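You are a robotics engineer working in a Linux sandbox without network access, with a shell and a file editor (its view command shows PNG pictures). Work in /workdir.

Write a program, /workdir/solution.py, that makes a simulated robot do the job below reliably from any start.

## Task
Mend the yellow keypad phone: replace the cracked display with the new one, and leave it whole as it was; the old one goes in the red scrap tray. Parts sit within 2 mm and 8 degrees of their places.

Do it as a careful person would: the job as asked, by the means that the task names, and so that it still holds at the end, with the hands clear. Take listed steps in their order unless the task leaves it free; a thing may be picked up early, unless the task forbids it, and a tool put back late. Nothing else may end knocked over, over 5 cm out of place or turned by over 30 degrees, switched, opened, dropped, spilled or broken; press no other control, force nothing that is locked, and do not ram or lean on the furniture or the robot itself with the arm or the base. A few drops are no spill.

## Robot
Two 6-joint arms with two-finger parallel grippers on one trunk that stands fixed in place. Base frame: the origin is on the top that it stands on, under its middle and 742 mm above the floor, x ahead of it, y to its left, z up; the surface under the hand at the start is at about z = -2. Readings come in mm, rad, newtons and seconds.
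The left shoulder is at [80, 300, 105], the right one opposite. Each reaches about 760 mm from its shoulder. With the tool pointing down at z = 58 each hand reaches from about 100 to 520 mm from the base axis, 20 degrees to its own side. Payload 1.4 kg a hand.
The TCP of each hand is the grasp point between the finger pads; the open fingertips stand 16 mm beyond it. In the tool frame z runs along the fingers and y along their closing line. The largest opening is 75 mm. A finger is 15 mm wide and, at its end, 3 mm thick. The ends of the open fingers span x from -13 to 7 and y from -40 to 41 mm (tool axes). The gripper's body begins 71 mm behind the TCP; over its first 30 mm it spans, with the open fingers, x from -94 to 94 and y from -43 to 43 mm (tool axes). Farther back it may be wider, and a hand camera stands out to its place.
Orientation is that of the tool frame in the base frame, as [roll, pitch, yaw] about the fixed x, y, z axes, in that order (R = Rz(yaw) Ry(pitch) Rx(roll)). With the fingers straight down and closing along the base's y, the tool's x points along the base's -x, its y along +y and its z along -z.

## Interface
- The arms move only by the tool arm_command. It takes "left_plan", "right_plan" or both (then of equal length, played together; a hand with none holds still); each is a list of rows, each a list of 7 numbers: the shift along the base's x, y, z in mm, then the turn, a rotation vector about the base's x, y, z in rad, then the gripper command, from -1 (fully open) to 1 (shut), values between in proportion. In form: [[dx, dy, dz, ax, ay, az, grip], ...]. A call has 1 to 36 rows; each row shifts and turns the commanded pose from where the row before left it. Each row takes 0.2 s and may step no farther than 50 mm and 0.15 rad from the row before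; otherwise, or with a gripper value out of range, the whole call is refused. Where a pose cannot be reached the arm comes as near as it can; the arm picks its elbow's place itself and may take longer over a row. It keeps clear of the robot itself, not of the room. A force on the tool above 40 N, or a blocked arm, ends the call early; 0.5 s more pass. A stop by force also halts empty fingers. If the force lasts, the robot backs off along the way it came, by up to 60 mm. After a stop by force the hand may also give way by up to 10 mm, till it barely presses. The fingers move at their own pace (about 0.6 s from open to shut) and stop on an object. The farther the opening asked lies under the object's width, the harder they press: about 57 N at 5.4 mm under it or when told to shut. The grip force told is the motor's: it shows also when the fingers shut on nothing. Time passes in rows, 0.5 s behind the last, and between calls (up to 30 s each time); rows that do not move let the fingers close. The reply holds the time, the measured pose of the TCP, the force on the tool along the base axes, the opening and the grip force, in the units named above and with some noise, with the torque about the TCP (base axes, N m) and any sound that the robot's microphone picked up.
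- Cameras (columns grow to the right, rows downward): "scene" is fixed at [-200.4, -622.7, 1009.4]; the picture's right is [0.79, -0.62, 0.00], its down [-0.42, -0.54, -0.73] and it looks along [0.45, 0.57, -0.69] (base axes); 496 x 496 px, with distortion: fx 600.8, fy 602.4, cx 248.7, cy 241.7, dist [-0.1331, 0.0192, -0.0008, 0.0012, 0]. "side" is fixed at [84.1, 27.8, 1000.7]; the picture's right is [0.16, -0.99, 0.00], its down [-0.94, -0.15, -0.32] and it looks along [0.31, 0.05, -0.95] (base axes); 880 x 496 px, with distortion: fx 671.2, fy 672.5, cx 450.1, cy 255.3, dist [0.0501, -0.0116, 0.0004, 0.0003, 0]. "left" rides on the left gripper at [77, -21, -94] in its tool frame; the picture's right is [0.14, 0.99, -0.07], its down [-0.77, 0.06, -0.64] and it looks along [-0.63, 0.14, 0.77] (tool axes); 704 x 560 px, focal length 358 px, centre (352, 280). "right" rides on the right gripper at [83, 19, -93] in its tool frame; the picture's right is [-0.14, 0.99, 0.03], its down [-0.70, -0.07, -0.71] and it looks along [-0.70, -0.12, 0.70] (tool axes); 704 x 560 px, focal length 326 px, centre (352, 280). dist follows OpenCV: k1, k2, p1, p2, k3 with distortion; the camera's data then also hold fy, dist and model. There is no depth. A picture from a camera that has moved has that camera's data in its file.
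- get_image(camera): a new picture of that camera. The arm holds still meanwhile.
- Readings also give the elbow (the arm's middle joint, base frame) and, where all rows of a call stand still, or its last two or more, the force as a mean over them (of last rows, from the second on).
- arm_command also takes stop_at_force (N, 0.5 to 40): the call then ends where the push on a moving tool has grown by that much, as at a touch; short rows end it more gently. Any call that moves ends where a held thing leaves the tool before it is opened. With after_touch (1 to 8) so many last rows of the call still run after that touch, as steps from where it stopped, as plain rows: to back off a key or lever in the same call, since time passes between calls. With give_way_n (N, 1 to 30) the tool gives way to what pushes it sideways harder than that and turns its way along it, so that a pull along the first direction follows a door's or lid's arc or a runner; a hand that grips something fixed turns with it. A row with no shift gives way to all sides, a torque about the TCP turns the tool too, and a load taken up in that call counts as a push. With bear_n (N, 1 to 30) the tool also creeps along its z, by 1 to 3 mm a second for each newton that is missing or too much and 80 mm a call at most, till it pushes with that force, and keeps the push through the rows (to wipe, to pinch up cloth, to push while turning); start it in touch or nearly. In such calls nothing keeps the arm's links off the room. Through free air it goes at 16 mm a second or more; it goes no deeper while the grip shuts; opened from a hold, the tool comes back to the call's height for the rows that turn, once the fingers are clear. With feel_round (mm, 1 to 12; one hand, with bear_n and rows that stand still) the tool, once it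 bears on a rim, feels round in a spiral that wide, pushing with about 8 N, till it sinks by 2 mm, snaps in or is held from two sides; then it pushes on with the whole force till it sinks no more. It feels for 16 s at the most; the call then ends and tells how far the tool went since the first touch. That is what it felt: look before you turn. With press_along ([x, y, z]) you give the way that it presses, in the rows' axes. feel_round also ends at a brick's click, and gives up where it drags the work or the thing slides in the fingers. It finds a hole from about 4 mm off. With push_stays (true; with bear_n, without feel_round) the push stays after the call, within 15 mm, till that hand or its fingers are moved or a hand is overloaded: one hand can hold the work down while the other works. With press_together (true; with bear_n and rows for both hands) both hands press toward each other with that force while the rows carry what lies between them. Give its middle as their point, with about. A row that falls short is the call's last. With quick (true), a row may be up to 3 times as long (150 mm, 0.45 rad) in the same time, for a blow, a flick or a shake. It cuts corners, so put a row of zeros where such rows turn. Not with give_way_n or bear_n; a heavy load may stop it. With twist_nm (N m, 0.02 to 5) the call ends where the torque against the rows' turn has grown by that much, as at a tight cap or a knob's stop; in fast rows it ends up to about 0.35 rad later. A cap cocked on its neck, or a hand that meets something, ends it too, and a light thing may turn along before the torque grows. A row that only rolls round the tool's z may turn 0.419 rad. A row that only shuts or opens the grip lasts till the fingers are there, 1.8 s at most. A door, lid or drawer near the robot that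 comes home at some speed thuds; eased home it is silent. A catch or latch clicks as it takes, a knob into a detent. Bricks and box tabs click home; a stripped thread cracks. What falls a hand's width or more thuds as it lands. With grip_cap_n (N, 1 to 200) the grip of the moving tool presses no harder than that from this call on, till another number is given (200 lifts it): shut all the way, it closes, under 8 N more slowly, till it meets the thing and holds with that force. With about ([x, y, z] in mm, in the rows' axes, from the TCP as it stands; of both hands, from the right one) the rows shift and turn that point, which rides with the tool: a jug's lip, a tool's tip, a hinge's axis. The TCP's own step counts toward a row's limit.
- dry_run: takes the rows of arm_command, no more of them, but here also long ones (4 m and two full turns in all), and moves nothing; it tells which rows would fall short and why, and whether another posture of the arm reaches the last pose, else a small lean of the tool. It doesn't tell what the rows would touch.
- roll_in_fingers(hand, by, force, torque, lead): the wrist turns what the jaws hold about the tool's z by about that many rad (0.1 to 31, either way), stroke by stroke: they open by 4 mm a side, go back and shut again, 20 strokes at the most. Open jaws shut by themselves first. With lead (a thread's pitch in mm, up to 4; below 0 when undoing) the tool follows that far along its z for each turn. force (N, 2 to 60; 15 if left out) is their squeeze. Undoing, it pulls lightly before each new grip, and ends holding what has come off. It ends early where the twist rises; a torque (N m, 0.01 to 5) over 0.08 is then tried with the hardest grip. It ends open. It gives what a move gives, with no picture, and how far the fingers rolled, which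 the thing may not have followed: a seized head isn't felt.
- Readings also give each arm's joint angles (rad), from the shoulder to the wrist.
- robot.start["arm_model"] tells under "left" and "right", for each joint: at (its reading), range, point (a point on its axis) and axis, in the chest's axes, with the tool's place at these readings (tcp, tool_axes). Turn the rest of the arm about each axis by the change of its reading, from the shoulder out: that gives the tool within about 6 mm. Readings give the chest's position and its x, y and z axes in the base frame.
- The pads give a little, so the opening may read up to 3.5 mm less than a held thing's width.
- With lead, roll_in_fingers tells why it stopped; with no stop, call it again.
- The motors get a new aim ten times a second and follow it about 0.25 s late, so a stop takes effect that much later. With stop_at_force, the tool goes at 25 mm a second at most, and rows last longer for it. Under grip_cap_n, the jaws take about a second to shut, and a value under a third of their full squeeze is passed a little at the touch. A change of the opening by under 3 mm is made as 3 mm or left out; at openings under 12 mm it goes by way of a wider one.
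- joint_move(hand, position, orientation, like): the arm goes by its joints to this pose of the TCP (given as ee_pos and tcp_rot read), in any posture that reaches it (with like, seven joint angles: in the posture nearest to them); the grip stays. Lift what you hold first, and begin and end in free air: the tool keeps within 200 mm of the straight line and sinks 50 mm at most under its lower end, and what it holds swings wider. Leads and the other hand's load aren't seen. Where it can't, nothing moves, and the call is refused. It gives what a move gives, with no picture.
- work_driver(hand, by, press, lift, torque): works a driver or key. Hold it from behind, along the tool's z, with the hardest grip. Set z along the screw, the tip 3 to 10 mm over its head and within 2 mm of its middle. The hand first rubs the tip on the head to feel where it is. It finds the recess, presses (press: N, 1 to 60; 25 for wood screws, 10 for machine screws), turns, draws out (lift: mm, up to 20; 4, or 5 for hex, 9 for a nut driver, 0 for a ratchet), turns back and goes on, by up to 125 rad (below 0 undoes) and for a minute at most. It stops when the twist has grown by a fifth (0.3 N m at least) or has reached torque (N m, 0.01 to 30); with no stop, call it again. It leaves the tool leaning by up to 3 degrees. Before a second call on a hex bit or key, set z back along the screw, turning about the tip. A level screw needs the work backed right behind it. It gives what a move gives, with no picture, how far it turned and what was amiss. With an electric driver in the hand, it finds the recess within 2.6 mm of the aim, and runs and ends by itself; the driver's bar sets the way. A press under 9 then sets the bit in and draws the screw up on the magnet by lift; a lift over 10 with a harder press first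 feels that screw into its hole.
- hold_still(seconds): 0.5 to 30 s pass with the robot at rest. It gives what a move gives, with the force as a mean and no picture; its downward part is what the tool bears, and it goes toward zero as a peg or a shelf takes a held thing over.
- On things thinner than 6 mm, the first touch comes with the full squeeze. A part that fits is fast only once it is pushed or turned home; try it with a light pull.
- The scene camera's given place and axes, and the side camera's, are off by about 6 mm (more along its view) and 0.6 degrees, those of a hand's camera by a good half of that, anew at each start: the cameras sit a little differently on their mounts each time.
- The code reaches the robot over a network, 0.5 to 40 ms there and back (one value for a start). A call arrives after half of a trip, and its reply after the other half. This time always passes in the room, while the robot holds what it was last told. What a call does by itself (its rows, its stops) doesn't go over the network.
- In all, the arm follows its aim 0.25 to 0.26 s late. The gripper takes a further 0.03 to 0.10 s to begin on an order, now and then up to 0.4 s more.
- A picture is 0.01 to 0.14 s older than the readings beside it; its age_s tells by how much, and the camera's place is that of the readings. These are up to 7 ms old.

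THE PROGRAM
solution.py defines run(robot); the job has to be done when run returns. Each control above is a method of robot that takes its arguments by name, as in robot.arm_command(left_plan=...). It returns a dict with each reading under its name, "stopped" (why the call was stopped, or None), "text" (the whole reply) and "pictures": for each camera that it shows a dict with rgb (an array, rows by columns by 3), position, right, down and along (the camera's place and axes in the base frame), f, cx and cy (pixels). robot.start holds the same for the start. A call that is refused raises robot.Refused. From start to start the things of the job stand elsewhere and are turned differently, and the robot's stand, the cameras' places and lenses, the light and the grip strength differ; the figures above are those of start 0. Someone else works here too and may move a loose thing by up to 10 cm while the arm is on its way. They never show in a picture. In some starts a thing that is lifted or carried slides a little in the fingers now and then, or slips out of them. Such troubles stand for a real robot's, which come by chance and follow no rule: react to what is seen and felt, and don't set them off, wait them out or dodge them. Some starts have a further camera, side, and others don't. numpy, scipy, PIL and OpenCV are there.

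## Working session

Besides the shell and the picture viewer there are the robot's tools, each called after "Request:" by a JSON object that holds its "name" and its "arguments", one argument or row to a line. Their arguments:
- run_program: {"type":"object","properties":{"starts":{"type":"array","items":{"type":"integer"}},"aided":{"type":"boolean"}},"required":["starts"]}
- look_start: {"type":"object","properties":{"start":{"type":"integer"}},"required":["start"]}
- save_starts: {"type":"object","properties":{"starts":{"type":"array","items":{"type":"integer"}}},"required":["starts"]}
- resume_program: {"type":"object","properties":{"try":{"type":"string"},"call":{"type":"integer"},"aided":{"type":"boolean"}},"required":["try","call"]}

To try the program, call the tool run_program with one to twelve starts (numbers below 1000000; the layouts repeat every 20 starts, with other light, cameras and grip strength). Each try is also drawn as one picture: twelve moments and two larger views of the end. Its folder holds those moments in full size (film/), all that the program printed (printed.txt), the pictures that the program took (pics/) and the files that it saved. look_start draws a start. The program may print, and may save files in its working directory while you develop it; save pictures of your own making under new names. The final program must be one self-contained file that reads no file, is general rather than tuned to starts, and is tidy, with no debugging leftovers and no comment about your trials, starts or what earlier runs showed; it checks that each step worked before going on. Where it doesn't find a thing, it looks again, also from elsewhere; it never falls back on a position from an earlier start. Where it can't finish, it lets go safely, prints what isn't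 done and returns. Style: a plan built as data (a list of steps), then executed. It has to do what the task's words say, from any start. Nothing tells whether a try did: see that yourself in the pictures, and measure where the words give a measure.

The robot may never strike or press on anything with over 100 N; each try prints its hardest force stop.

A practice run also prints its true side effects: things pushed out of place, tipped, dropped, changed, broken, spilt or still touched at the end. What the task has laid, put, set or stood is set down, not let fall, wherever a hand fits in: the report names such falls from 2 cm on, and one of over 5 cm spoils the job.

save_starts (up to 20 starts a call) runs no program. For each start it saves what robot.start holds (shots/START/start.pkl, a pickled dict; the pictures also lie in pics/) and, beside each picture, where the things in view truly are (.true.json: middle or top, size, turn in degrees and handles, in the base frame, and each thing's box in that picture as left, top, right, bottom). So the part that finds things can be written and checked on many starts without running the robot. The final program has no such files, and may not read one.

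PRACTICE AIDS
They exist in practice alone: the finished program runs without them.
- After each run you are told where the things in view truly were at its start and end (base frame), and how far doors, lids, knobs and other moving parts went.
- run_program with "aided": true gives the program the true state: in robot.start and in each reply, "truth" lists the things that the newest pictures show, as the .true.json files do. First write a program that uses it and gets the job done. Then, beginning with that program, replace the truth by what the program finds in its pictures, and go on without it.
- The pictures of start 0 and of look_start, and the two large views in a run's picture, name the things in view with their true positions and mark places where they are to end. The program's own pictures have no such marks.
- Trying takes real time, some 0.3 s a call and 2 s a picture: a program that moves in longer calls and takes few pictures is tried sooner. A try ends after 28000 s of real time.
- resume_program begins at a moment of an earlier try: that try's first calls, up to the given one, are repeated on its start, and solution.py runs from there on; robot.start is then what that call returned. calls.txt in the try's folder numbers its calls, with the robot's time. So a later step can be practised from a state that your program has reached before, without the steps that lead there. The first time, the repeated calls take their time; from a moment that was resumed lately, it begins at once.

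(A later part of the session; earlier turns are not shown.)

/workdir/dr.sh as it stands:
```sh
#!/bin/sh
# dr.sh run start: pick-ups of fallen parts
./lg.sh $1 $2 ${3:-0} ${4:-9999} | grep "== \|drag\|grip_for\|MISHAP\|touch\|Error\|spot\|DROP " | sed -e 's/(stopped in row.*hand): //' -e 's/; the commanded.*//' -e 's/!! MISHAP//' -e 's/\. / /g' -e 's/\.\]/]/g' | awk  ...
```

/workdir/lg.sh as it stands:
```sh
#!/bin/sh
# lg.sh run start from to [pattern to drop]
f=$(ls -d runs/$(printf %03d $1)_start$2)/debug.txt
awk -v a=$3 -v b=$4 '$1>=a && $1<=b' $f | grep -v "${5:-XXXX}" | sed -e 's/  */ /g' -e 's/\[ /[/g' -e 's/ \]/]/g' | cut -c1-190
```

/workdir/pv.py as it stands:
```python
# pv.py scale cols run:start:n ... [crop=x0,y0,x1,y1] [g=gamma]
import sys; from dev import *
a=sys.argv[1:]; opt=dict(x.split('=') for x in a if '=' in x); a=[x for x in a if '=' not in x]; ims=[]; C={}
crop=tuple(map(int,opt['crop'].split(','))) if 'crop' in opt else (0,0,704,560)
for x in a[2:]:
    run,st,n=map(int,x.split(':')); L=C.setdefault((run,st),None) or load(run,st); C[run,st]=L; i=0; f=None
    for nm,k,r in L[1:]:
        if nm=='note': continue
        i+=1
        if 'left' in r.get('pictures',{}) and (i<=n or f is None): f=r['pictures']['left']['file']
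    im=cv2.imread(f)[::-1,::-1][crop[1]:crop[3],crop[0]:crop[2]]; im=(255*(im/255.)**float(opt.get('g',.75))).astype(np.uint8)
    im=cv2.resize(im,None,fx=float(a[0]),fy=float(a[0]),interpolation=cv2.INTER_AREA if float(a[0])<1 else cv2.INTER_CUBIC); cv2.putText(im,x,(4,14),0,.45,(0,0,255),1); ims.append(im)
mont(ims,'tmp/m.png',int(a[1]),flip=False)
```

Request:
{"name": "run_program", "arguments": {
  "starts": [100,101,102,103,104,105,106,108,109,110,111,113]
}}

```text
start 100: the program ran to its end; ended at 1635 s after 846 calls; force stops 0; side effects: none; picture: runs/080_start100/film.png
truly, at the start (base frame, mm): new display middle [440.0, 91.0, 11.0], turned -90.0 degrees; keypad phone front middle [360.0, 244.0, 27.0], turned -86.0 degrees; yellow phone cover middle [360.0, 244.0, 31.0], turned -86.0 degrees; red scrap tray top [424.0, 398.0, 2.0], turned -93.0 degrees; small main board middle [445.0, -197.0, 11.0], turned -86.0 degrees; small phone frame middle [333.0, -206.0, 11.0], turned -86.0 degrees; red scrap tray middle [424.0, 398.0, 9.0], turned -93.0 degrees; rear camera middle [503.0, -211.0, 12.0], turned -86.0 degrees; blue parts mat middle [391.0, -150.0, 4.0], turned -86.0 degrees; phone earpiece middle [500.0, -165.0, 11.0], turned -86.0 degrees; sim reader middle [380.0, -128.0, 11.0], turned -86.0 degrees; large shield middle [441.0, -126.0, 11.0], turned -86.0 degrees; vibration motor middle [328.0, -132.0, 11.0], turned -86.0 degrees; front camera middle [497.0, -119.0, 11.0], turned -86.0 degrees; leaflet middle [638.0, 277.0, 128.0], turned -85.0 degrees; memory card reader middle [377.0, -82.0, 11.0], turned -86.0 degrees
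truly, at the end (base frame, mm): new display middle [380.0, 245.0, 26.0], turned -86.0 degrees; keypad phone front middle [360.0, 244.0, 27.0], turned -86.0 degrees; yellow phone cover middle [360.0, 244.0, 31.0], turned -86.0 degrees; cracked display middle [428.0, 398.0, 4.0], turned -95.0 degrees; red scrap tray top [425.0, 397.0, 2.0], turned -92.0 degrees; small main board middle [445.0, -197.0, 11.0], turned -86.0 degrees; small phone frame middle [333.0, -206.0, 11.0], turned -86.0 degrees; rear camera middle [503.0, -211.0, 12.0], turned -86.0 degrees; red scrap tray middle [425.0, 397.0, 9.0], turned -92.0 degrees; blue parts mat middle [391.0, -150.0, 4.0], turned -86.0 degrees; phone earpiece middle [500.0, -165.0, 11.0], turned -86.0 degrees; grey parts mat middle [352.0, 58.0, 4.0], turned -90.0 degrees; sim reader middle [380.0, -128.0, 11.0], turned -86.0 degrees; large shield middle [441.0, -126.0, 11.0], turned -86.0 degrees; vibration motor middle [328.0, -132.0, 11.0], turned -86.0 degrees; front camera middle [497.0, -119.0, 11.0], turned -86.0 degrees
[0, 1, 0, 1, 3, 1, 1, 1, 1, 2, 0, 1, 0, 1]

start 101: the program ran to its end; ended at 818 s after 409 calls; force stops 0; side effects: none; picture: runs/080_start101/film.png
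truly, at the start (base frame, mm): new display middle [338.0, -2.0, 11.0], turned -84.0 degrees; yellow phone cover middle [314.0, 113.0, 30.0], turned -95.0 degrees; red scrap tray top [433.0, 250.0, 2.0], turned -82.0 degrees; phone earpiece middle [387.0, -313.0, 11.0], turned -95.0 degrees; front camera middle [391.0, -266.0, 11.0], turned -95.0 degrees; red scrap tray middle [433.0, 250.0, 8.0], turned -82.0 degrees; rear camera middle [382.0, -359.0, 11.0], turned -95.0 degrees; headphone jack middle [395.0, -222.0, 11.0], turned -95.0 degrees; large shield middle [335.0, -265.0, 10.0], turned -95.0 degrees; small main board middle [328.0, -336.0, 10.0], turned -95.0 degrees; small shield middle [340.0, -215.0, 10.0], turned -95.0 degrees; sim reader middle [274.0, -257.0, 11.0], turned -95.0 degrees; blue parts mat middle [282.0, -280.0, 3.0], turned -95.0 degrees; small phone frame middle [216.0, -327.0, 11.0], turned -95.0 degrees; leaflet middle [547.0, -491.0, 130.0], turned -95.0 degrees; leaflet middle [603.0, 137.0, 130.0], turned -95.0 degrees
truly, at the end (base frame, mm): new display middle [338.0, -2.0, 11.0], turned -84.0 degrees; long circuit board middle [314.0, 113.0, 28.0], turned -95.0 degrees; blue phone battery middle [194.0, 111.0, 1.0], turned -95.0 degrees; keypad phone front middle [314.0, 113.0, 26.0], turned -95.0 degrees; speaker module middle [296.0, 287.0, 1.0], turned -96.0 degrees; antenna module middle [217.0, 172.0, 1.0], turned -96.0 degrees; battery cradle middle [125.0, 117.0, 0.0], turned 87.0 degrees; yellow phone cover middle [314.0, 223.0, 5.0], turned -95.0 degrees; red scrap tray top [433.0, 250.0, 2.0], turned -82.0 degrees; phone earpiece middle [387.0, -313.0, 11.0], turned -95.0 degrees; front camera middle [391.0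, -266.0, 11.0], turned -95.0 degrees; rear camera middle [382.0, -359.0, 11.0], turned -95.0 degrees; headphone jack middle [395.0, -222.0, 11.0], turned -95.0 degrees; large shield middle [335.0, -265.0, 10.0], turned -95.0 degrees; small main board middle [328.0, -336.0, 10.0], turned -95.0 degrees; small shield middle [340.0, -215.0, 10.0], turned -95.0 degrees
[0, 0, 0, 1, 0, 0, 1] FAIL park cradle

start 102: the program ran to its end; ended at 1800 s after 862 calls; force stops 0; side effects: none; picture: runs/080_start102/film.png
truly, at the start (base frame, mm): new display middle [426.0, -15.0, 5.0], turned -95.0 degrees; keypad phone front middle [366.0, 121.0, 20.0], turned -97.0 degrees; yellow phone cover middle [366.0, 121.0, 24.0], turned -97.0 degrees; red scrap tray top [454.0, 276.0, -4.0], turned -106.0 degrees; phone earpiece middle [431.0, -306.0, 4.0], turned -97.0 degrees; large shield middle [378.0, -259.0, 4.0], turned -97.0 degrees; front camera middle [437.0, -262.0, 4.0], turned -97.0 degrees; small main board middle [370.0, -326.0, 4.0], turned -97.0 degrees; rear camera middle [426.0, -350.0, 5.0], turned -97.0 degrees; red scrap tray middle [454.0, 276.0, 2.0], turned -106.0 degrees; headphone jack middle [442.0, -221.0, 4.0], turned -97.0 degrees; small shield middle [384.0, -211.0, 4.0], turned -97.0 degrees; sim reader middle [315.0, -249.0, 4.0], turned -97.0 degrees; blue parts mat middle [322.0, -271.0, -3.0], turned -97.0 degrees; memory card reader middle [321.0, -205.0, 4.0], turned -97.0 degrees; vibration motor middle [262.0, -243.0, 4.0], turned -97.0 degrees
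truly, at the end (base frame, mm): new display middle [387.0, 119.0, 19.0], turned -97.0 degrees; keypad phone front middle [366.0, 121.0, 20.0], turned -97.0 degrees; yellow phone cover middle [366.0, 121.0, 26.0], turned -97.0 degrees; cracked display middle [458.0, 276.0, -2.0], turned -106.0 degrees; red scrap tray top [454.0, 276.0, -4.0], turned -106.0 degrees; phone earpiece middle [431.0, -306.0, 4.0], turned -97.0 degrees; large shield middle [378.0, -259.0, 4.0], turned -97.0 degrees; front camera middle [437.0, -262.0, 4.0], turned -97.0 degrees; small main board middle [370.0, -326.0, 4.0], turned -97.0 degrees; rear camera middle [426.0, -350.0, 5.0], turned -97.0 degrees; headphone jack middle [442.0, -221.0, 4.0], turned -97.0 degrees; small shield middle [384.0, -211.0, 4.0], turned -97.0 degrees; sim reader middle [315.0, -249.0, 4.0], turned -97.0 degrees; blue parts mat middle [322.0, -271.0, -3.0], turned -97.0 degrees; memory card reader middle [321.0, -205.0, 4.0], turned -97.0 degrees; grey parts mat middle [335.0, -39.0, -3.0], turned -95.0 degrees
[1, 0, 0, 0, 1, 1, 1, 1, 1, 1, 0, 2, 0, 1]

start 103: the program ran to its end; ended at 3246 s after 1350 calls; force stops 2, the hardest at 41 N; side effects: none; picture: runs/080_start103/film.png
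truly, at the start (base frame, mm): new display middle [428.0, -78.0, 13.0], turned -105.0 degrees; keypad phone front middle [383.0, 86.0, 29.0], turned -96.0 degrees; yellow phone cover middle [383.0, 86.0, 34.0], turned -96.0 degrees; red scrap tray top [488.0, 190.0, 4.0], turned 78.0 degrees; large shield middle [403.0, -291.0, 12.0], turned -96.0 degrees; small shield middle [408.0, -238.0, 12.0], turned -96.0 degrees; front camera middle [459.0, -293.0, 13.0], turned -96.0 degrees; sim reader middle [342.0, -283.0, 13.0], turned -96.0 degrees; phone earpiece middle [454.0, -342.0, 13.0], turned -96.0 degrees; small main board middle [395.0, -366.0, 12.0], turned -96.0 degrees; blue parts mat middle [349.0, -307.0, 5.0], turned -96.0 degrees; headphone jack middle [464.0, -246.0, 13.0], turned -96.0 degrees; memory card reader middle [347.0, -234.0, 13.0], turned -96.0 degrees; rear camera middle [450.0, -390.0, 13.0], turned -96.0 degrees; vibration motor middle [290.0, -278.0, 13.0], turned -96.0 degrees; small phone frame middle [282.0, -357.0, 13.0], turned -96.0 degrees
truly, at the end (base frame, mm): new display middle [405.0, 84.0, 28.0], turned -95.0 degrees; keypad phone front middle [383.0, 86.0, 29.0], turned -96.0 degrees; yellow phone cover middle [383.0, 86.0, 34.0], turned -96.0 degrees; cracked display middle [469.0, 199.0, 6.0], turned -109.0 degrees; red scrap tray top [498.0, 211.0, 4.0], turned 65.0 degrees; large shield middle [403.0, -291.0, 12.0], turned -96.0 degrees; small shield middle [408.0, -238.0, 12.0], turned -96.0 degrees; front camera middle [459.0, -293.0, 13.0], turned -96.0 degrees; sim reader middle [342.0, -283.0, 13.0], turned -96.0 degrees; phone earpiece middle [454.0, -342.0, 13.0], turned -96.0 degrees; small main board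 middle [395.0, -366.0, 12.0], turned -96.0 degrees; blue parts mat middle [349.0, -307.0, 5.0], turned -96.0 degrees; headphone jack middle [464.0, -246.0, 13.0], turned -96.0 degrees; memory card reader middle [347.0, -234.0, 13.0], turned -96.0 degrees; rear camera middle [450.0, -390.0, 13.0], turned -96.0 degrees; vibration motor middle [290.0, -278.0, 13.0], turned -96.0 degrees
[1, 2, 0, 0, 4, 1, 1, 1, 1, 5, 1, 0, 2, 0]

start 104: the program ran to its end; ended at 409 s after 193 calls; force stops 0; side effects: none; picture: runs/080_start104/film.png
truly, at the start (base frame, mm): new display middle [439.0, 1.0, 6.0], turned -102.0 degrees; keypad phone front middle [339.0, 134.0, 21.0], turned -93.0 degrees; yellow phone cover middle [339.0, 134.0, 25.0], turned -93.0 degrees; red scrap tray top [410.0, 295.0, -4.0], turned -95.0 degrees; red scrap tray middle [410.0, 295.0, 3.0], turned -95.0 degrees; small main board middle [379.0, -316.0, 4.0], turned -93.0 degrees; phone earpiece middle [439.0, -289.0, 4.0], turned -93.0 degrees; large shield middle [382.0, -242.0, 4.0], turned -93.0 degrees; rear camera middle [437.0, -338.0, 5.0], turned -93.0 degrees; front camera middle [441.0, -240.0, 4.0], turned -93.0 degrees; blue parts mat middle [327.0, -261.0, -3.0], turned -93.0 degrees; sim reader middle [318.0, -237.0, 4.0], turned -93.0 degrees; small shield middle [384.0, -189.0, 4.0], turned -93.0 degrees; headphone jack middle [443.0, -194.0, 4.0], turned -93.0 degrees; memory card reader middle [320.0, -188.0, 4.0], turned -93.0 degrees; small phone frame middle [261.0, -313.0, 4.0], turned -93.0 degrees
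truly, at the end (base frame, mm): new display middle [439.0, 1.0, 6.0], turned -102.0 degrees; long circuit board middle [339.0, 134.0, 23.0], turned -93.0 degrees; blue phone battery middle [209.0, 141.0, -5.0], turned -93.0 degrees; keypad phone front middle [339.0, 134.0, 21.0], turned -93.0 degrees; speaker module middle [380.0, 132.0, 27.0], turned -93.0 degrees; antenna module middle [305.0, 298.0, -5.0], turned -126.0 degrees; battery cradle middle [336.0, 134.0, 26.0], turned -93.0 degrees; yellow phone cover middle [283.0, 235.0, -1.0], turned -93.0 degrees; red scrap tray top [410.0, 295.0, -4.0], turned -95.0 degrees; small main board middle [379.0, -316.0, 4.0], turned -93.0 degrees; phone earpiece middle [439.0, -289.0, 4.0], turned -93.0 degrees; large shield middle [382.0, -242.0, 4.0], turned -93.0 degrees; rear camera middle [437.0, -338.0, 5.0], turned -93.0 degrees; front camera middle [441.0, -240.0, 4.0], turned -93.0 degrees; blue parts mat middle [327.0, -261.0, -3.0], turned -93.0 degrees; sim reader middle [318.0, -237.0, 4.0], turned -93.0 degrees
[0, 0, 0, 0, 0] FAIL park antenna

start 105: the program ran to its end; ended at 1957 s after 915 calls; force stops 0; side effects: none; picture: runs/080_start105/film.png
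truly, at the start (base frame, mm): new display middle [426.0, 53.0, 8.0], turned -95.0 degrees; keypad phone front middle [356.0, 169.0, 22.0], turned -95.0 degrees; yellow phone cover middle [356.0, 169.0, 26.0], turned -95.0 degrees; red scrap tray top [461.0, 331.0, -2.0], turned -92.0 degrees; rear camera middle [429.0, -297.0, 9.0], turned -95.0 degrees; small main board middle [375.0, -276.0, 7.0], turned -95.0 degrees; phone earpiece middle [433.0, -255.0, 8.0], turned -95.0 degrees; red scrap tray middle [461.0, 331.0, 5.0], turned -92.0 degrees; large shield middle [381.0, -211.0, 8.0], turned -95.0 degrees; front camera middle [436.0, -212.0, 8.0], turned -95.0 degrees; blue parts mat middle [328.0, -225.0, 0.0], turned -95.0 degrees; sim reader middle [321.0, -204.0, 8.0], turned -95.0 degrees; headphone jack middle [440.0, -171.0, 8.0], turned -95.0 degrees; small shield middle [384.0, -165.0, 8.0], turned -95.0 degrees; small phone frame middle [264.0, -269.0, 8.0], turned -95.0 degrees; memory card reader middle [324.0, -162.0, 8.0], turned -95.0 degrees
truly, at the end (base frame, mm): new display middle [375.0, 167.0, 21.0], turned -95.0 degrees; keypad phone front middle [356.0, 169.0, 22.0], turned -95.0 degrees; yellow phone cover middle [356.0, 169.0, 26.0], turned -95.0 degrees; cracked display middle [462.0, 333.0, 0.0], turned 85.0 degrees; red scrap tray top [461.0, 335.0, -2.0], turned -92.0 degrees; rear camera middle [429.0, -297.0, 9.0], turned -95.0 degrees; small main board middle [375.0, -276.0, 7.0], turned -95.0 degrees; phone earpiece middle [433.0, -255.0, 8.0], turned -95.0 degrees; large shield middle [381.0, -211.0, 8.0], turned -95.0 degrees; front camera middle [436.0, -212.0, 8.0], turned -95.0 degrees; grey parts mat middle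 [333.0, 30.0, 0.0], turned -95.0 degrees; blue parts mat middle [328.0, -225.0, 0.0], turned -95.0 degrees; sim reader middle [321.0, -204.0, 8.0], turned -95.0 degrees; headphone jack middle [440.0, -171.0, 8.0], turned -95.0 degrees; small shield middle [384.0, -165.0, 8.0], turned -95.0 degrees; small phone frame middle [264.0, -269.0, 8.0], turned -95.0 degrees
[1, 1, 0, 1, 1, 1, 1, 1, 1, 1, 0, 1, 1, 1]

start 106: the program ran to its end; ended at 2417 s after 550 calls; force stops 0; side effects: none; picture: runs/080_start106/film.png
truly, at the start (base frame, mm): new display middle [341.0, 32.0, 9.0], turned -82.0 degrees; keypad phone front middle [228.0, 170.0, 25.0], turned -76.0 degrees; yellow phone cover middle [228.0, 170.0, 30.0], turned -76.0 degrees; red scrap tray top [297.0, 329.0, -1.0], turned -81.0 degrees; red scrap tray middle [297.0, 329.0, 5.0], turned -81.0 degrees; small main board middle [390.0, -250.0, 8.0], turned -76.0 degrees; rear camera middle [451.0, -254.0, 9.0], turned -76.0 degrees; phone earpiece middle [440.0, -208.0, 8.0], turned -76.0 degrees; large shield middle [373.0, -181.0, 8.0], turned -76.0 degrees; blue parts mat middle [326.0, -213.0, 1.0], turned -76.0 degrees; small phone frame middle [277.0, -279.0, 9.0], turned -76.0 degrees; leaflet middle [477.0, 281.0, 123.0], turned -79.0 degrees; front camera middle [429.0, -163.0, 9.0], turned -76.0 degrees; sim reader middle [311.0, -193.0, 8.0], turned -76.0 degrees; vibration motor middle [259.0, -206.0, 8.0], turned -76.0 degrees; small shield middle [361.0, -131.0, 8.0], turned -76.0 degrees
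truly, at the end (base frame, mm): new display middle [341.0, 32.0, 9.0], turned -82.0 degrees; key mat middle [203.0, 164.0, 25.0], turned -76.0 degrees; long circuit board middle [228.0, 170.0, 28.0], turned -76.0 degrees; blue phone battery middle [246.0, -48.0, 9.0], turned -83.0 degrees; keypad phone front middle [228.0, 170.0, 25.0], turned -76.0 degrees; speaker module middle [269.0, 179.0, 32.0], turned -76.0 degrees; antenna module middle [176.0, 229.0, 3.0], turned -68.0 degrees; battery cradle middle [225.0, 169.0, 31.0], turned -76.0 degrees; yellow phone cover middle [142.0, -63.0, 6.0], turned -82.0 degrees; red scrap tray top [297.0, 329.0, -1.0], turned -81.0 degrees; grey parts mat middle [247.0, -13.0, 1.0], turned -82.0 degrees; small main board middle [390.0, -250.0, 8.0], turned -76.0 degrees; rear camera middle [451.0, -254.0, 9.0], turned -76.0 degrees; phone earpiece middle [440.0, -208.0, 8.0], turned -76.0 degrees; large shield middle [373.0, -181.0, 8.0], turned -76.0 degrees; blue parts mat middle [326.0, -213.0, 1.0], turned -76.0 degrees
[0, 0, 0, 1, 1] FAIL park antenna

start 108: the program ran to its end; ended at 991 s after 358 calls; force stops 2, the hardest at 52 N; side effects: kp leaflet is still touched; picture: runs/080_start108/film.png
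truly, at the start (base frame, mm): new display middle [352.0, 80.0, 4.0], turned -83.0 degrees; keypad phone front middle [236.0, 191.0, 17.0], turned -76.0 degrees; yellow phone cover middle [236.0, 191.0, 21.0], turned -76.0 degrees; red scrap tray top [287.0, 374.0, -5.0], turned -72.0 degrees; leaflet middle [484.0, 299.0, 118.0], turned -78.0 degrees; small main board middle [405.0, -224.0, 3.0], turned -76.0 degrees; rear camera middle [471.0, -226.0, 4.0], turned -76.0 degrees; small phone frame middle [281.0, -257.0, 3.0], turned -76.0 degrees; phone earpiece middle [461.0, -182.0, 3.0], turned -76.0 degrees; blue parts mat middle [336.0, -191.0, -4.0], turned -76.0 degrees; large shield middle [389.0, -158.0, 3.0], turned -76.0 degrees; sim reader middle [321.0, -173.0, 3.0], turned -76.0 degrees; front camera middle [450.0, -139.0, 3.0], turned -76.0 degrees; vibration motor middle [264.0, -188.0, 3.0], turned -76.0 degrees; small shield middle [377.0, -111.0, 3.0], turned -76.0 degrees; memory card reader middle [310.0, -130.0, 3.0], turned -76.0 degrees
truly, at the end (base frame, mm): new display middle [352.0, 80.0, 4.0], turned -83.0 degrees; key mat middle [214.0, 185.0, 17.0], turned -76.0 degrees; long circuit board middle [236.0, 191.0, 19.0], turned -76.0 degrees; blue phone battery middle [123.0, 152.0, -7.0], turned -76.0 degrees; keypad phone front middle [236.0, 191.0, 17.0], turned -76.0 degrees; speaker module middle [164.0, 59.0, 5.0], turned -85.0 degrees; antenna module middle [235.0, 280.0, -6.0], turned -75.0 degrees; battery cradle middle [251.0, 120.0, -5.0], turned 99.0 degrees; yellow phone cover middle [172.0, -1.0, 1.0], turned -85.0 degrees; red scrap tray top [287.0, 374.0, -5.0], turned -72.0 degrees; small main board middle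 [405.0, -224.0, 3.0], turned -76.0 degrees; rear camera middle [471.0, -226.0, 4.0], turned -76.0 degrees; small phone frame middle [281.0, -257.0, 3.0], turned -76.0 degrees; phone earpiece middle [461.0, -182.0, 3.0], turned -76.0 degrees; blue parts mat middle [336.0, -191.0, -4.0], turned -76.0 degrees; leaflet middle [527.0, 396.0, 130.0], turned -76.0 degrees
[0, 0, 0, 0, 1, 1, 0] FAIL park cradle

start 109: the program ran to its end; ended at 1992 s after 922 calls; force stops 0; side effects: none; picture: runs/080_start109/film.png
truly, at the start (base frame, mm): new display middle [341.0, 113.0, 10.0], turned -79.0 degrees; keypad phone front middle [227.0, 232.0, 27.0], turned -76.0 degrees; yellow phone cover middle [227.0, 232.0, 31.0], turned -76.0 degrees; red scrap tray top [275.0, 414.0, 1.0], turned -74.0 degrees; leaflet middle [503.0, 254.0, 123.0], turned -78.0 degrees; small main board middle [393.0, -188.0, 10.0], turned -76.0 degrees; rear camera middle [451.0, -193.0, 11.0], turned -76.0 degrees; small phone frame middle [285.0, -218.0, 10.0], turned -76.0 degrees; phone earpiece middle [439.0, -146.0, 10.0], turned -76.0 degrees; blue parts mat middle [330.0, -149.0, 3.0], turned -76.0 degrees; large shield middle [374.0, -116.0, 10.0], turned -76.0 degrees; sim reader middle [315.0, -129.0, 10.0], turned -76.0 degrees; front camera middle [427.0, -98.0, 10.0], turned -76.0 degrees; vibration motor middle [266.0, -142.0, 10.0], turned -76.0 degrees; grey parts mat middle [254.0, 66.0, 3.0], turned -79.0 degrees; leaflet middle [649.0, -288.0, 123.0], turned -75.0 degrees
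truly, at the end (base frame, mm): new display middle [248.0, 237.0, 26.0], turned -76.0 degrees; keypad phone front middle [227.0, 232.0, 27.0], turned -76.0 degrees; yellow phone cover middle [227.0, 232.0, 31.0], turned -76.0 degrees; cracked display middle [279.0, 415.0, 3.0], turned -76.0 degrees; red scrap tray top [275.0, 414.0, 1.0], turned -74.0 degrees; small main board middle [393.0, -188.0, 10.0], turned -76.0 degrees; rear camera middle [451.0, -193.0, 11.0], turned -76.0 degrees; small phone frame middle [285.0, -218.0, 10.0], turned -76.0 degrees; grey parts mat middle [255.0, 62.0, 3.0], turned -83.0 degrees; phone earpiece middle [439.0, -146.0, 10.0], turned -76.0 degrees; red scrap tray middle [275.0, 414.0, 8.0], turned -74.0 degrees; blue parts mat middle [330.0, -149.0, 3.0], turned -76.0 degrees; large shield middle [374.0, -116.0, 10.0], turned -76.0 degrees; sim reader middle [315.0, -129.0, 10.0], turned -76.0 degrees; front camera middle [427.0, -98.0, 10.0], turned -76.0 degrees; vibration motor middle [266.0, -142.0, 10.0], turned -76.0 degrees
[0, 0, 4, 0, 1, 1, 1, 1, 1, 1, 0, 0, 0, 0]

start 110: the program ran to its end; ended at 1121 s after 479 calls; force stops 0; side effects: none; picture: runs/080_start110/film.png
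truly, at the start (base frame, mm): new display middle [371.0, -52.0, 12.0], turned -88.0 degrees; keypad phone front middle [311.0, 95.0, 29.0], turned -91.0 degrees; yellow phone cover middle [311.0, 95.0, 34.0], turned -91.0 degrees; red scrap tray top [407.0, 255.0, 2.0], turned -97.0 degrees; front camera middle [428.0, -280.0, 13.0], turned -91.0 degrees; large shield middle [365.0, -283.0, 12.0], turned -91.0 degrees; red scrap tray middle [407.0, 255.0, 9.0], turned -97.0 degrees; phone earpiece middle [427.0, -323.0, 12.0], turned -91.0 degrees; headphone jack middle [429.0, -239.0, 13.0], turned -91.0 degrees; small shield middle [366.0, -236.0, 12.0], turned -91.0 degrees; small main board middle [364.0, -348.0, 12.0], turned -91.0 degrees; rear camera middle [426.0, -366.0, 13.0], turned -91.0 degrees; sim reader middle [297.0, -279.0, 12.0], turned -91.0 degrees; blue parts mat middle [307.0, -300.0, 4.0], turned -91.0 degrees; memory card reader middle [298.0, -236.0, 12.0], turned -91.0 degrees; vibration motor middle [239.0, -278.0, 12.0], turned -91.0 degrees
truly, at the end (base frame, mm): new display middle [371.0, -52.0, 12.0], turned -88.0 degrees; long circuit board middle [311.0, 95.0, 32.0], turned -91.0 degrees; blue phone battery middle [182.0, 102.0, 1.0], turned -91.0 degrees; keypad phone front middle [311.0, 95.0, 29.0], turned -91.0 degrees; speaker module middle [195.0, 110.0, 8.0], turned -86.0 degrees; antenna module middle [124.0, 97.0, 2.0], turned -91.0 degrees; battery cradle middle [307.0, 95.0, 35.0], turned -91.0 degrees; yellow phone cover middle [272.0, 193.0, 6.0], turned -91.0 degrees; red scrap tray top [407.0, 255.0, 2.0], turned -97.0 degrees; front camera middle [428.0, -280.0, 13.0], turned -91.0 degrees; large shield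 middle [365.0, -283.0, 12.0], turned -91.0 degrees; phone earpiece middle [427.0, -323.0, 12.0], turned -91.0 degrees; headphone jack middle [429.0, -239.0, 13.0], turned -91.0 degrees; small shield middle [366.0, -236.0, 12.0], turned -91.0 degrees; small main board middle [364.0, -348.0, 12.0], turned -91.0 degrees; rear camera middle [426.0, -366.0, 13.0], turned -91.0 degrees
[0, 0, 0, 0, 0, 0] FAIL park speaker

start 111: the program ran to its end; ended at 2403 s after 1025 calls; force stops 0; side effects: none; picture: runs/080_start111/film.png
truly, at the start (base frame, mm): new display middle [460.0, 1.0, 5.0], turned -98.0 degrees; keypad phone front middle [364.0, 123.0, 21.0], turned -95.0 degrees; yellow phone cover middle [364.0, 123.0, 26.0], turned -95.0 degrees; red scrap tray top [441.0, 217.0, -4.0], turned -99.0 degrees; large shield middle [392.0, -255.0, 3.0], turned -95.0 degrees; small main board middle [386.0, -328.0, 3.0], turned -95.0 degrees; phone earpiece middle [451.0, -304.0, 3.0], turned -95.0 degrees; front camera middle [455.0, -256.0, 4.0], turned -95.0 degrees; rear camera middle [447.0, -352.0, 4.0], turned -95.0 degrees; red scrap tray middle [441.0, 217.0, 2.0], turned -99.0 degrees; sim reader middle [324.0, -247.0, 3.0], turned -95.0 degrees; blue parts mat middle [333.0, -271.0, -3.0], turned -95.0 degrees; small shield middle [397.0, -203.0, 3.0], turned -95.0 degrees; headphone jack middle [460.0, -211.0, 4.0], turned -95.0 degrees; memory card reader middle [329.0, -199.0, 3.0], turned -95.0 degrees; vibration motor middle [267.0, -241.0, 4.0], turned -95.0 degrees
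truly, at the end (base frame, mm): new display middle [385.0, 121.0, 20.0], turned -95.0 degrees; keypad phone front middle [364.0, 123.0, 21.0], turned -95.0 degrees; yellow phone cover middle [364.0, 123.0, 26.0], turned -95.0 degrees; cracked display middle [447.0, 212.0, -2.0], turned -96.0 degrees; red scrap tray top [443.0, 214.0, -4.0], turned -100.0 degrees; large shield middle [392.0, -255.0, 3.0], turned -95.0 degrees; small main board middle [386.0, -328.0, 3.0], turned -95.0 degrees; phone earpiece middle [451.0, -304.0, 3.0], turned -95.0 degrees; red scrap tray middle [443.0, 214.0, 2.0], turned -100.0 degrees; front camera middle [455.0, -256.0, 4.0], turned -95.0 degrees; rear camera middle [447.0, -352.0, 4.0], turned -95.0 degrees; sim reader middle [324.0, -247.0, 3.0], turned -95.0 degrees; blue parts mat middle [333.0, -271.0, -3.0], turned -95.0 degrees; small shield middle [397.0, -203.0, 3.0], turned -95.0 degrees; grey parts mat middle [364.0, -18.0, -3.0], turned -98.0 degrees; headphone jack middle [460.0, -211.0, 4.0], turned -95.0 degrees
[0, 1, 1, 0, 3, 1, 2, 1, 1, 1, 1, 0, 1, 0]

start 113: the program ran to its end; ended at 905 s after 440 calls; force stops 0; side effects: none; picture: runs/080_start113/film.png
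truly, at the start (base frame, mm): new display middle [342.0, 76.0, 10.0], turned -81.0 degrees; yellow phone cover middle [310.0, 199.0, 30.0], turned -85.0 degrees; red scrap tray top [371.0, 334.0, 2.0], turned -87.0 degrees; small main board middle [411.0, -241.0, 11.0], turned -85.0 degrees; red scrap tray middle [371.0, 334.0, 9.0], turned -87.0 degrees; rear camera middle [473.0, -255.0, 12.0], turned -85.0 degrees; phone earpiece middle [469.0, -207.0, 11.0], turned -85.0 degrees; small phone frame middle [289.0, -254.0, 11.0], turned -85.0 degrees; blue parts mat middle [350.0, -194.0, 4.0], turned -85.0 degrees; large shield middle [404.0, -169.0, 11.0], turned -85.0 degrees; sim reader middle [338.0, -172.0, 11.0], turned -85.0 degrees; front camera middle [465.0, -159.0, 12.0], turned -85.0 degrees; vibration motor middle [282.0, -177.0, 11.0], turned -85.0 degrees; leaflet middle [575.0, 193.0, 124.0], turned -81.0 degrees; small shield middle [400.0, -117.0, 11.0], turned -85.0 degrees; memory card reader middle [333.0, -125.0, 11.0], turned -85.0 degrees
truly, at the end (base frame, mm): new display middle [342.0, 75.0, 10.0], turned -81.0 degrees; key mat middle [287.0, 197.0, 25.0], turned -85.0 degrees; long circuit board middle [223.0, 61.0, 9.0], turned -81.0 degrees; blue phone battery middle [273.0, 360.0, 1.0], turned -85.0 degrees; keypad phone front middle [310.0, 199.0, 25.0], turned -85.0 degrees; speaker module middle [171.0, 175.0, 1.0], turned -85.0 degrees; antenna module middle [213.0, 182.0, 1.0], turned -85.0 degrees; battery cradle middle [127.0, 46.0, 10.0], turned -82.0 degrees; yellow phone cover middle [251.0, 292.0, 5.0], turned -85.0 degrees; cracked display middle [364.0, 337.0, 4.0], turned 65.0 degrees; red scrap tray top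 [370.0, 342.0, 2.0], turned -87.0 degrees; red scrap tray middle [370.0, 342.0, 9.0], turned -87.0 degrees; small main board middle [411.0, -241.0, 11.0], turned -85.0 degrees; rear camera middle [473.0, -255.0, 12.0], turned -85.0 degrees; phone earpiece middle [469.0, -207.0, 11.0], turned -85.0 degrees; small phone frame middle [289.0, -254.0, 11.0], turned -85.0 degrees
[0, 0, 0, 0, 0, 0, 1, 2, 1] FAIL scrap cracked display
```

```bash
cd /workdir && ./dr.sh 80 102 | tail -12 | cut -c1-250; ./lg.sh 80 102 640 999 "settle\|travel\|grip \|approach\|grasp\|lift" | grep "misfit\|==\|HEARD\|MISHAP\|lowered" | cut -c1-140
```

```text
459 mount board : DROP board [-5 -9 42]; DROP;
479 mount board : spot 0.84;  [-17 -47 18 14 14 -29] 12.0 by [-3 -5] D 12.0; grip_for [16.82 0 -2.5] False;
538 snap_on cradle : DROP cradle [-38 80 41]; DROP;
557 snap_on cradle :  [-45 100 14 0 0 -1] 12.0 by [8 -0] P 12.0; grip_for [21.87 0 0.68] True; touch [-3 0 34];
609 snap_on speaker :
637 snap_on antenna : DROP antenna [-54 -2 44]; DROP;
655 snap_on antenna : spot 0.99;  [-73 -14 10 0 0 0] 12.0 by [0 -3] D 12.0; grip_for [0 -0 2.33] True; the fingers do not come to rest beside the antenna;
714 snap_on antenna :  [-73 -14 10 0 0 0] 12.0 by [-32 24] D 12.0; grip_for [0 0]; touch [-42 0 37];
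777 mount battery :
803 snap_on cover : DROP cover [-6 8 47]; DROP;
821 snap_on cover : spot 0.86;  [-7 43 13 -39 -0 -0] 10.5 by [-8 -0] P 12.0; grip_for [0 0.37];

652 1305 !! MISHAP DROP 
655 1310 == snap_on antenna
711 1478 !! MISHAP the fingers do not come to rest beside the antenna 
714 1485 == snap_on antenna
750 1567 lowered [0.36 0.18 1.85 0.02 0.02 -0.05]
751 1567 misfit antenna held [-0.63 -0.37 1.74 -0. -0.1 -0.15]
767 1603 lowered [-0.76 0.76 0.87 0.11 0.06 -0.09]
773 1615 HEARD snap None [-4.9, 1.4, 25.9]
775 1620 HEARD pop None [-1.3, 0.8, -1.3]
777 1621 misfit antenna free [0.84 -0.08 0.04 0. 0. -0.07]
777 1621 == mount battery
799 1668 lowered [-0.06 0.48 0.26 0.35 0.07 0.09]
800 1668 misfit battery held [-0.37 -0.25 0.42 0.47 -0.28 -0.06]
803 1672 misfit battery free [-0.21 -0.16 0.04 0. 0. -0.16]
803 1672 == snap_on cover
818 1702 !! MISHAP DROP 
821 1706 == snap_on cover
848 1779 lowered [-0.17 0.09 6.85 0.33 0.2 0.02]
855 1787 misfit cover held [-0.42 0.15 2.15 -0.09 0.13 -0.07]
858 1793 HEARD snap None [-1.9, 0.5, 12.9]
860 1796 HEARD pop None [-3.0, 1.1, -2.1]
862 1800 misfit cover free [0. 0.19 0.27 0. 0. -0.21]
```

```bash
cd /workdir && for f in runs/0[5678]*_start*/debug.txt; do awk -v f=$f '/== /{s=$4" "$5; u=0} /lift /{u=1} /lowered/{u=0} /HEARD.*pop/&&s!~/^park/&&!u{print f,s,$1}' $f; done | cut -c6-; ./lg.sh 80 102 505 609 "settle\|travel\|grip \|approach\|grasp\|lift" | grep "misfit\|==\|HEARD\|MISHAP\|lowered" | cut -c1-140; ./lg.sh 80 102 609 637 | grep "misfit\|HEARD";  python pv.py 1.6 3 80:102:751 80:102:777 80:102:803 crop=200,230,480,560
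```

```text
059_start40/debug.txt snap_on antenna 264
059_start40/debug.txt snap_on antenna 336
080_start102/debug.txt snap_on antenna 775
080_start102/debug.txt snap_on cover 860
508 1036 lowered [-1. 1.19 -5.76 0.19 -0.25 0.06]
534 1089 lowered [-0.37 -0.51 -0.29 -0.11 -0.08 0.02]
535 1089 misfit board held [-0.42 0.18 0.19 0.23 0.25 0.06]
538 1093 misfit board free [-0.3 0.15 0.03 0. 0. 0.01]
538 1093 == snap_on cradle
554 1123 !! MISHAP DROP 
557 1128 == snap_on cradle
584 1177 lowered [0.51 0.37 1.41 -0.05 0.01 -0.02]
585 1177 misfit cradle held [0.2 0.05 1.25 0.13 -0. -0.13]
602 1214 lowered [1.53 0.81 -0.85 -0.03 -0.01 0.09]
605 1220 HEARD snap None [-4.5, 2.3, 12.2]
609 1226 misfit cradle free [0.08 0.03 0.01 0. 0. 3.25]
609 1226 == snap_on speaker
609 1226 misfit cradle free [0.08 0.03 0.01 0. 0. 3.25]
630 1265 misfit speaker held [0.15 0.2 1.19 -0.07 -0.24 0.18]
633 1271 HEARD snap None [-2.3, 1.2, 14.2]
637 1276 misfit speaker free [0.09 -0.02 -0. 0. 0. -0.02]
```

View /workdir/tmp/m.png

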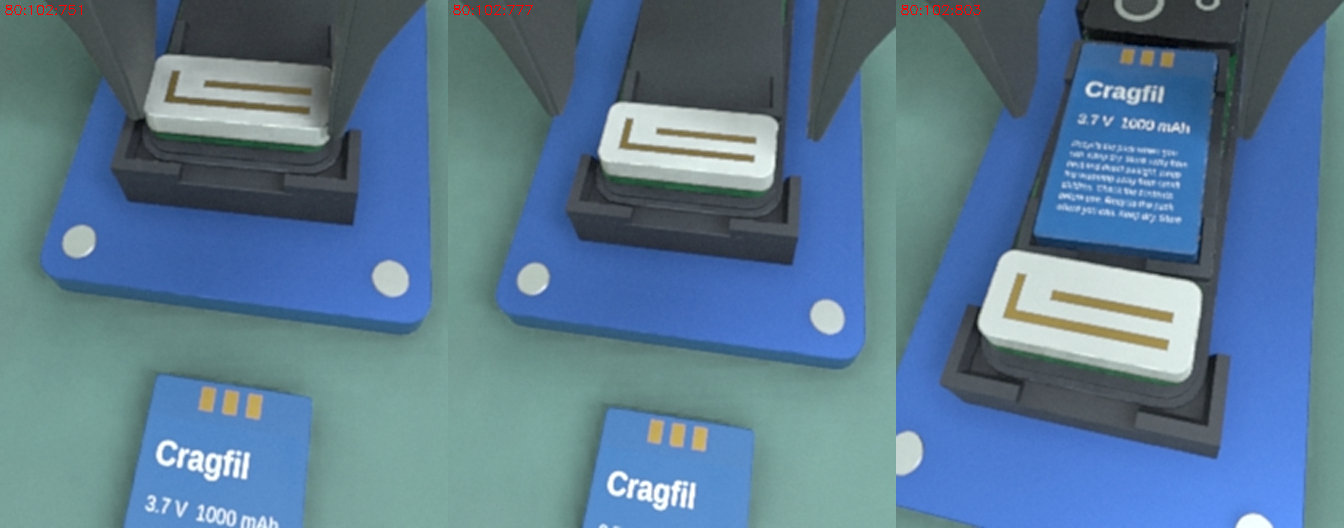

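```bash
cd /workdir && cat > tmp/t.py <<'EOF'
import glob,re,collections,numpy as np
S=collections.defaultdict(list)
for f in sorted(glob.glob('runs/0[678]*_start*/debug.txt')):
    if int(f[5:8])<64: continue
    cur=None
    for l in open(f):
        if '== ' in l:
            cur=dict(f=f[5:8]+':'+f.split('start')[1].split('/')[0],touch=0,snap=None) if 'snap_on' in l else None
            if cur: name=l.split()[-1]
        if not cur: continue
        num=lambda s:[float(x) for x in re.findall(r'-?\d+\.?\d*',s)]
        if 'see' in l and 'hold' in l: cur['hold']=num(l.split('hold')[1].split('seat')[0])
        if 'misfit' in l and 'held' in l: cur['held']=num(l.split('held')[1]); S[name].append(cur)
        if 'held' in cur:
            if 'touch' in l: cur['touch']=1
            if 'HEARD' in l and 'snap' in l: cur['snap']=num(l.split('None')[-1])
            if 'misfit' in l and 'free' in l: cur['free']=num(l.split('free')[1])
for k,v in S.items():
    print(k,len(v),'second',sum(c['touch'] for c in v),'nosnap',sum(c['snap'] is None for c in v))
    a=np.array([c['free'] for c in v if not c['touch'] and 'free' in c]); print('  first: |free| pct50/95/100',np.percentile(abs(a[:,[0,1,2,5]]),[50,95,100],axis=0).round(2).tolist(), 'force',np.percentile([c['snap'][2] for c in v if not c['touch'] and c['snap']],[5,50,95,100]).round())
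    print('  held mean',np.mean([c['held'] for c in v if not c['touch']],0).round(2),np.std([c['held'] for c in v if not c['touch']],0).round(2))
    for c in v:
        if c['touch']: print('   ',c['f'],'hold',np.round(c['hold'],1)[[0,2,4]],'held',np.round(c['held'],1),c['snap'],c.get('free') and np.round(c['free'],1)[[0,1,5]])
EOF
python - < tmp/t.py
```

```text
cradle 63 second 14 nosnap 4
  first: |free| pct50/95/100 [[0.17, 0.1, 0.01, 0.16], [0.38, 0.22, 0.06, 0.38], [0.42, 0.27, 0.06, 0.4]] force [11. 14. 19. 20.]
  held mean [-0.18 -0.07  1.5  -0.06  0.14 -0.01] [0.29 0.19 0.25 0.2  0.32 0.16]
    071:64 hold [24.2 -0.1 -0.2] held [ 0.1 -0.1  1.2 -0.1 -0.1 -0.2] [-5.7, 2.1, 17.7] [-0.  -0.1 -2.9]
    071:65 hold [22.4  0.3  0. ] held [-0.4  0.   1.4  0.2  0.1 -0. ] [-2.5, 1.4, 15.9] [-0.2  0.  -1.1]
    071:73 hold [21.1  1.8  2.6] held [-0.3 -0.3  1.9  0.2  0.7  0.1] [-3.2, 1.8, 17.2] [-0.2  0.1 -2.5]
    074:81 hold [21.3 -0.  -0.3] held [-0.5 -0.5  1.5 -0.  -0.2 -0.2] None None
    074:83 hold [24.2  0.9 -0.5] held [-0.4  0.   1.6 -0.2  0.2  0.2] None None
    074:86 hold [24.3 -0.  -0.2] held [ 0.  -0.2  1.4 -0.2  0.5  0.2] None None
    076:103 hold [22.6  0.  -0.2] held [-0.2  0.2  2.4 -0.2  1.1  0.1] [-3.4, 3.3, 12.0] [-0.2  0.   0.1]
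    076:96 hold [23.5 -0.2 -0.2] held [-0.3 -0.2  1.3  0.   0.2 -0.1] [-2.5, 0.2, 14.8] [-0.1  0.1  0.2]
    076:98 hold [23.2  0.2 -0.1] held [ 0.1 -0.4  1.3 -0.1  0.3  0. ] [-2.3, 0.6, 17.5] [-0.2 -0.1 -1. ]
    077:108 hold [20.8 -0.  -0.2] held [-0.6 -0.4  1.4 -0.2 -0.1 -0.3] [-2.1, 0.5, 18.2] [-0.2 -0.2 -0.8]
    078:107 hold [24.8  0.2 -0.2] held [-0.3 -0.2  1.6  0.1  0.1  0.1] [-2.6, 1.3, 16.3] [ 0.1  0.  -1.1]
    078:114 hold [22.2  0.1 -0.4] held [-0.2 -0.   1.4  0.   0.5  0. ] [-4.1, 2.7, 15.8] [-0.2 -0.1  0.4]
    078:118 hold [22.9  0.2 -0.2] held [-0.5 -0.4  1.1 -0.  -0.1 -0. ] None None
    080:102 hold [21.6  0.2  0.2] held [ 0.2  0.   1.2  0.1 -0.  -0.1] [-4.5, 2.3, 12.2] [0.1 0.  3.2]
speaker 59 second 0 nosnap 0
  first: |free| pct50/95/100 [[0.07, 0.04, 0.01, 0.2], [0.15, 0.18, 0.01, 0.56], [0.2, 0.42, 0.02, 1.08]] force [12. 16. 18. 19.]
  held mean [ 0.06 -0.01  1.39  0.04  0.21  0.  ] [0.13 0.24 0.26 0.16 0.25 0.13]
antenna 59 second 1 nosnap 0
  first: |free| pct50/95/100 [[0.08, 0.03, 0.02, 0.18], [0.14, 0.07, 0.03, 0.63], [0.15, 0.23, 0.04, 0.77]] force [12. 16. 20. 22.]
  held mean [-0.36 -0.17  1.58 -0.03 -0.22 -0.03] [0.26 0.25 0.26 0.14 0.17 0.12]
    080:102 hold [-1.9  3.1  1. ] held [-0.6 -0.4  1.7 -0.  -0.1 -0.2] [-4.9, 1.4, 25.9] [ 0.8 -0.1 -0.1]
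cover 59 second 0 nosnap 1
  first: |free| pct50/95/100 [[0.06, 0.02, 0.02, 0.08], [0.16, 0.09, 0.07, 0.19], [0.18, 0.19, 0.27, 0.3]] force [ 9. 13. 20. 20.]
  held mean [-0.06  0.02  1.42 -0.04 -0.18 -0.01] [0.23 0.27 1.03 0.18 0.34 0.12]
```

```bash
cd /workdir && for s in 104 106 110; do ./dr.sh 80 $s 100 9999 420 | tail -n +2 | grep -v ":$" | tail -9 | head -7; echo; done
```

```text
114 park antenna : DROP antenna [-32 162 45]; DROP;
143 park antenna : no 0.51; no 0.34; no 0.4; no 0.37; no 0.33; no 0.48; no 0.42; no 0.41; spot 0.68;


280 park antenna : no 0.3; no 0.53; no 0.65; no 0.61; no 0.65; no 0.52; no 0.61; no 0.53; no 0.5; no 0.24; no 0.45; no 0.45; the antenna was not found;
308 park antenna : no 0.38; no 0.47; no 0.41; no 0.56; no 0.74; no 0.47; no 0.65; no 0.71; no 0.55; no 0.28; no 0.55; no 0.45; the antenna was not found;
336 park antenna : no 0.48; no 0.52; no 0.35; no 0.5; no 0.45; no 0.49; no 0.65; no 0.72; spot 0.71; no 0.42; no 0.53; no 0.4; no 0.41; no 0.46; no 0.67; no 0.42; no 0.38; no 0.48; no 0.61; no 0.71; no 0.65; no 0.23; no 0.52; no 0.4; the antenna was not found;
388 park antenna : no 0.32; no 0.44; no 0.64; no 0.5; no 0.43; no 0.49; no 0.52; no 0.75; spot 0.75; no 0.44; no 0.55; no 0.48; no 0.4; no 0.53; no 0.4; no 0.55; no 0.67; no 0.45; no 0.28; no 0.41; no 0.49; the antenna was not found;
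434 park antenna : no 0.53; no 0.5; no 0.46; no 0.38; no 0.59; no 0.58; no 0.46; no 0.67; no 0.47; no 0.6; no 0.48; no 0.5; no 0.3; no 0.44; no 0.44; the antenna was not found;
469 park antenna : no 0.43; no 0.48; no 0.56; no 0.57; no 0.39; no 0.51; no 0.57; no 0.68; no 0.63; no 0.28; no 0.38; no 0.45; the antenna was not found;
497 park antenna : no 0.29; no 0.52; no 0.56; no 0.62; no 0.58; no 0.36; no 0.57; no 0.68; no 0.6; no 0.24; no 0.66; no 0.46; the antenna was not found;

215 park speaker :  [-57 7 15 -5 22 -5] 12.0 by [-12 37] D 12.0; grip_for [0 0]; the speaker is not where it was [0.92, 0.24, 0.33, 0.15, 0.18, 0.26, 0.33, 0.13, 0.36, 0.24, 0.33, 0.15, 0.18];
224 park speaker :  [-60 -0 20 -2 24 -2] 12.0 by [-25 -23] D 12.0; touch [-58 0 26];  [-62 -8 23 -4 25 -4] 12.0 by [-31 13] D 12.0; grip_for [-4.36 0]; the speaker is not where it was [0.96, 0.2, 0.35, 0.14, 0.38, 0.33, 0.36, 0.23, 0.29, 0.2, 0.35, 0.14, 0.38];
245 park speaker :  [-63 -8 21 -7 30 -7] 0.0 by [-27 29] D 12.0; touch [-59 -7 26];  [-64 -8 23 -10 32 -11] 0.0 by [-49 3] D 12.0; touch [-61 -7 28];  [-69 -6 30 -11 32 -12] 0.0 by [-18 -32] D 12.0; touch [-66 -5 36];  [-67 -7 26 -10 35 -11] 0.0 by [-55 40] D 12.0; touch [-63 -6 31]; grip_for [-1.74 -1.2]; the speaker is not where it was [0.84, 0.11, 0.13, 0.06, 0.18, 0.19, 0.35, 0.15, 0.3, 0.11, 0.13, 0.06, 0.18];
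305 park speaker :  [-67 2 26 -9 31 -10] 0.0 by [-7 39] D 12.0; touch [-64 2 31];  [-63 6 24 -7 23 -7] 0.0 by [-3 37] D 12.0; touch [-60 6 30];  [-63 8 24 -5 26 -5] 12.0 by [-84 -27] D 12.0; grip_for [-2.61 -0]; the speaker is not where it was [0.93, 0.23, 0.32, 0.14, 0.09, 0.29, 0.35, 0.14, 0.19, 0.23, 0.32, 0.14, 0.09];
342 park speaker :  [-61 6 21 -4 21 -4] 12.0 by [-83 -29] D 12.0; touch [-58 6 27];  [-63 -5 23 -4 25 -3] 12.0 by [-11 -35] D 12.0; grip_for [-4.36 0]; the speaker is not where it was [0.96, 0.21, 0.33, 0.13, 0.17, 0.32, 0.32, 0.2, 0.21, 0.21, 0.33, 0.13, 0.17];
363 park speaker :  [-59 -9 16 -7 28 -6] 0.0 by [-13 -34] D 12.0; touch [-56 -8 22];  [-59 -8 14 -4 32 -4] 0.0 by [-52 -31] D 12.0; touch [-55 -8 20];  [-63 -7 20 -0 33 -0] 12.0 by [-100 16] D 12.0; grip_for [-2.61 0]; the speaker is not where it was [0.96, 0.15, 0.05, 0.1, 0.11, 0.28, 0.21, 0.21, 0.27, 0.15, 0.05, 0.1, 0.11];
436 park speaker :  [-64 -7 22 -1 31 -1] 12.0 by [-100 8] D 12.0; touch [-60 -7 27];  [-68 -7 29 0 33 0] 12.0 by [-32 36] D 12.0; grip_for [-1.74 0]; the speaker is not where it was [0.93, 0.15, 0.18, 0.14, 0.2, 0.26, 0.32, 0.33, 0.28, 0.15, 0.18, 0.14, 0.2];
```

```bash
cd /workdir && python pv.py 0.6 3 80:104:146 80:106:283 80:106:286 80:110:219 80:110:228 80:113:420; ./dr.sh 80 113 330 9999 420 | head -6;  ./lg.sh 80 104 143 175 | grep "spot\|LOST" | cut -c1-120 | tail -2; ./lg.sh 80 106 200 283 | grep "DROP\|spot\|LOST\|drag\|touch\|MISH" | cut -c1-120
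```

```text
341 scrap cracked display: DROP cracked display [59 71 39]; DROP;
359 scrap cracked display: spot 0.96;  [53 62 -5 0 0 -10] 3.0 by [47 -11] D 12.0; touch [53 62 -1];  [70 59 -5 0 0 -10] 0.0 by [24 -4] D 12.0; touch [70 59 -1];  [90 55 -5 0 0 -12] 12.0 by [21 -15] D 12.0; grip_for [4.98 0]; spot 0.76; the cracked display is not where it was [0.11, 0.17, 0.18, 0.12, 0.14, 0.18, 0.16, 0.13, 0.11, 0.17, 0.18, 0.12];
415 scrap cracked display: no 0.61; spot 0.72;
422 scrap cracked display:
425 scrap cracked display:
159 348 spot antenna 0.0 0.41 
161 357 spot antenna 0.68 0.7 [-101.1 -161.49 19.05 0. 0. 80.91]
226 445 DROP antenna [-6. 68. 47.]
226 445 !! MISHAP DROP 
231 451 LOST antenna [0.81, 0.07, 0.07, 0.08, 0.09, 0.1, 0.11, 0.09, 0.11, 0.07, 0.07, 0.08, 0.09]
231 451 spot antenna 0.0 0.81 
233 458 spot antenna 0.0 0.49 
235 478 spot antenna 0.0 0.29 
237 499 spot antenna 0.0 0.24 
239 519 spot antenna 0.0 0.71 
241 528 spot antenna 0.0 0.46 
243 536 spot antenna 0.0 0.41 
245 543 spot antenna 0.0 0.55 
247 552 spot antenna 0.7 0.7 [73.6 -159.17 14.54 -22.52 28.44 -88.09]
249 564 LOST antenna [0.15, 0.16, 0.07, 0.15, 0.28, 0.16, 0.26, 0.14, 0.15, 0.16, 0.07, 0.15]
249 564 spot antenna 0.0 0.49 
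251 577 spot antenna 0.0 0.56 
253 601 spot antenna 0.0 0.52 
255 630 LOST antenna [0.17, 0.17, 0.17, 0.16, 0.11, 0.12, 0.19, 0.14, 0.17, 0.17, 0.17, 0.16]
255 630 spot antenna 0.0 0.49 
257 644 spot antenna 0.0 0.48 
259 668 spot antenna 0.0 0.6 
261 691 spot antenna 0.0 0.4 
263 713 spot antenna 0.0 0.28 
265 724 spot antenna 0.0 0.53 
267 732 spot antenna 0.0 0.57 
269 740 spot antenna 0.0 0.53 
271 749 spot antenna 0.0 0.61 
273 757 spot antenna 0.0 0.24 
275 764 spot antenna 0.0 0.48 
277 773 spot antenna 0.0 0.49 
277 773 !! MISHAP the antenna was not found 
283 791 LOST antenna [0.14, 0.22, 0.12, 0.15, 0.18, 0.25, 0.21, 0.14, 0.14, 0.22, 0.12, 0.15]
283 791 spot antenna 0.0 0.3 
```

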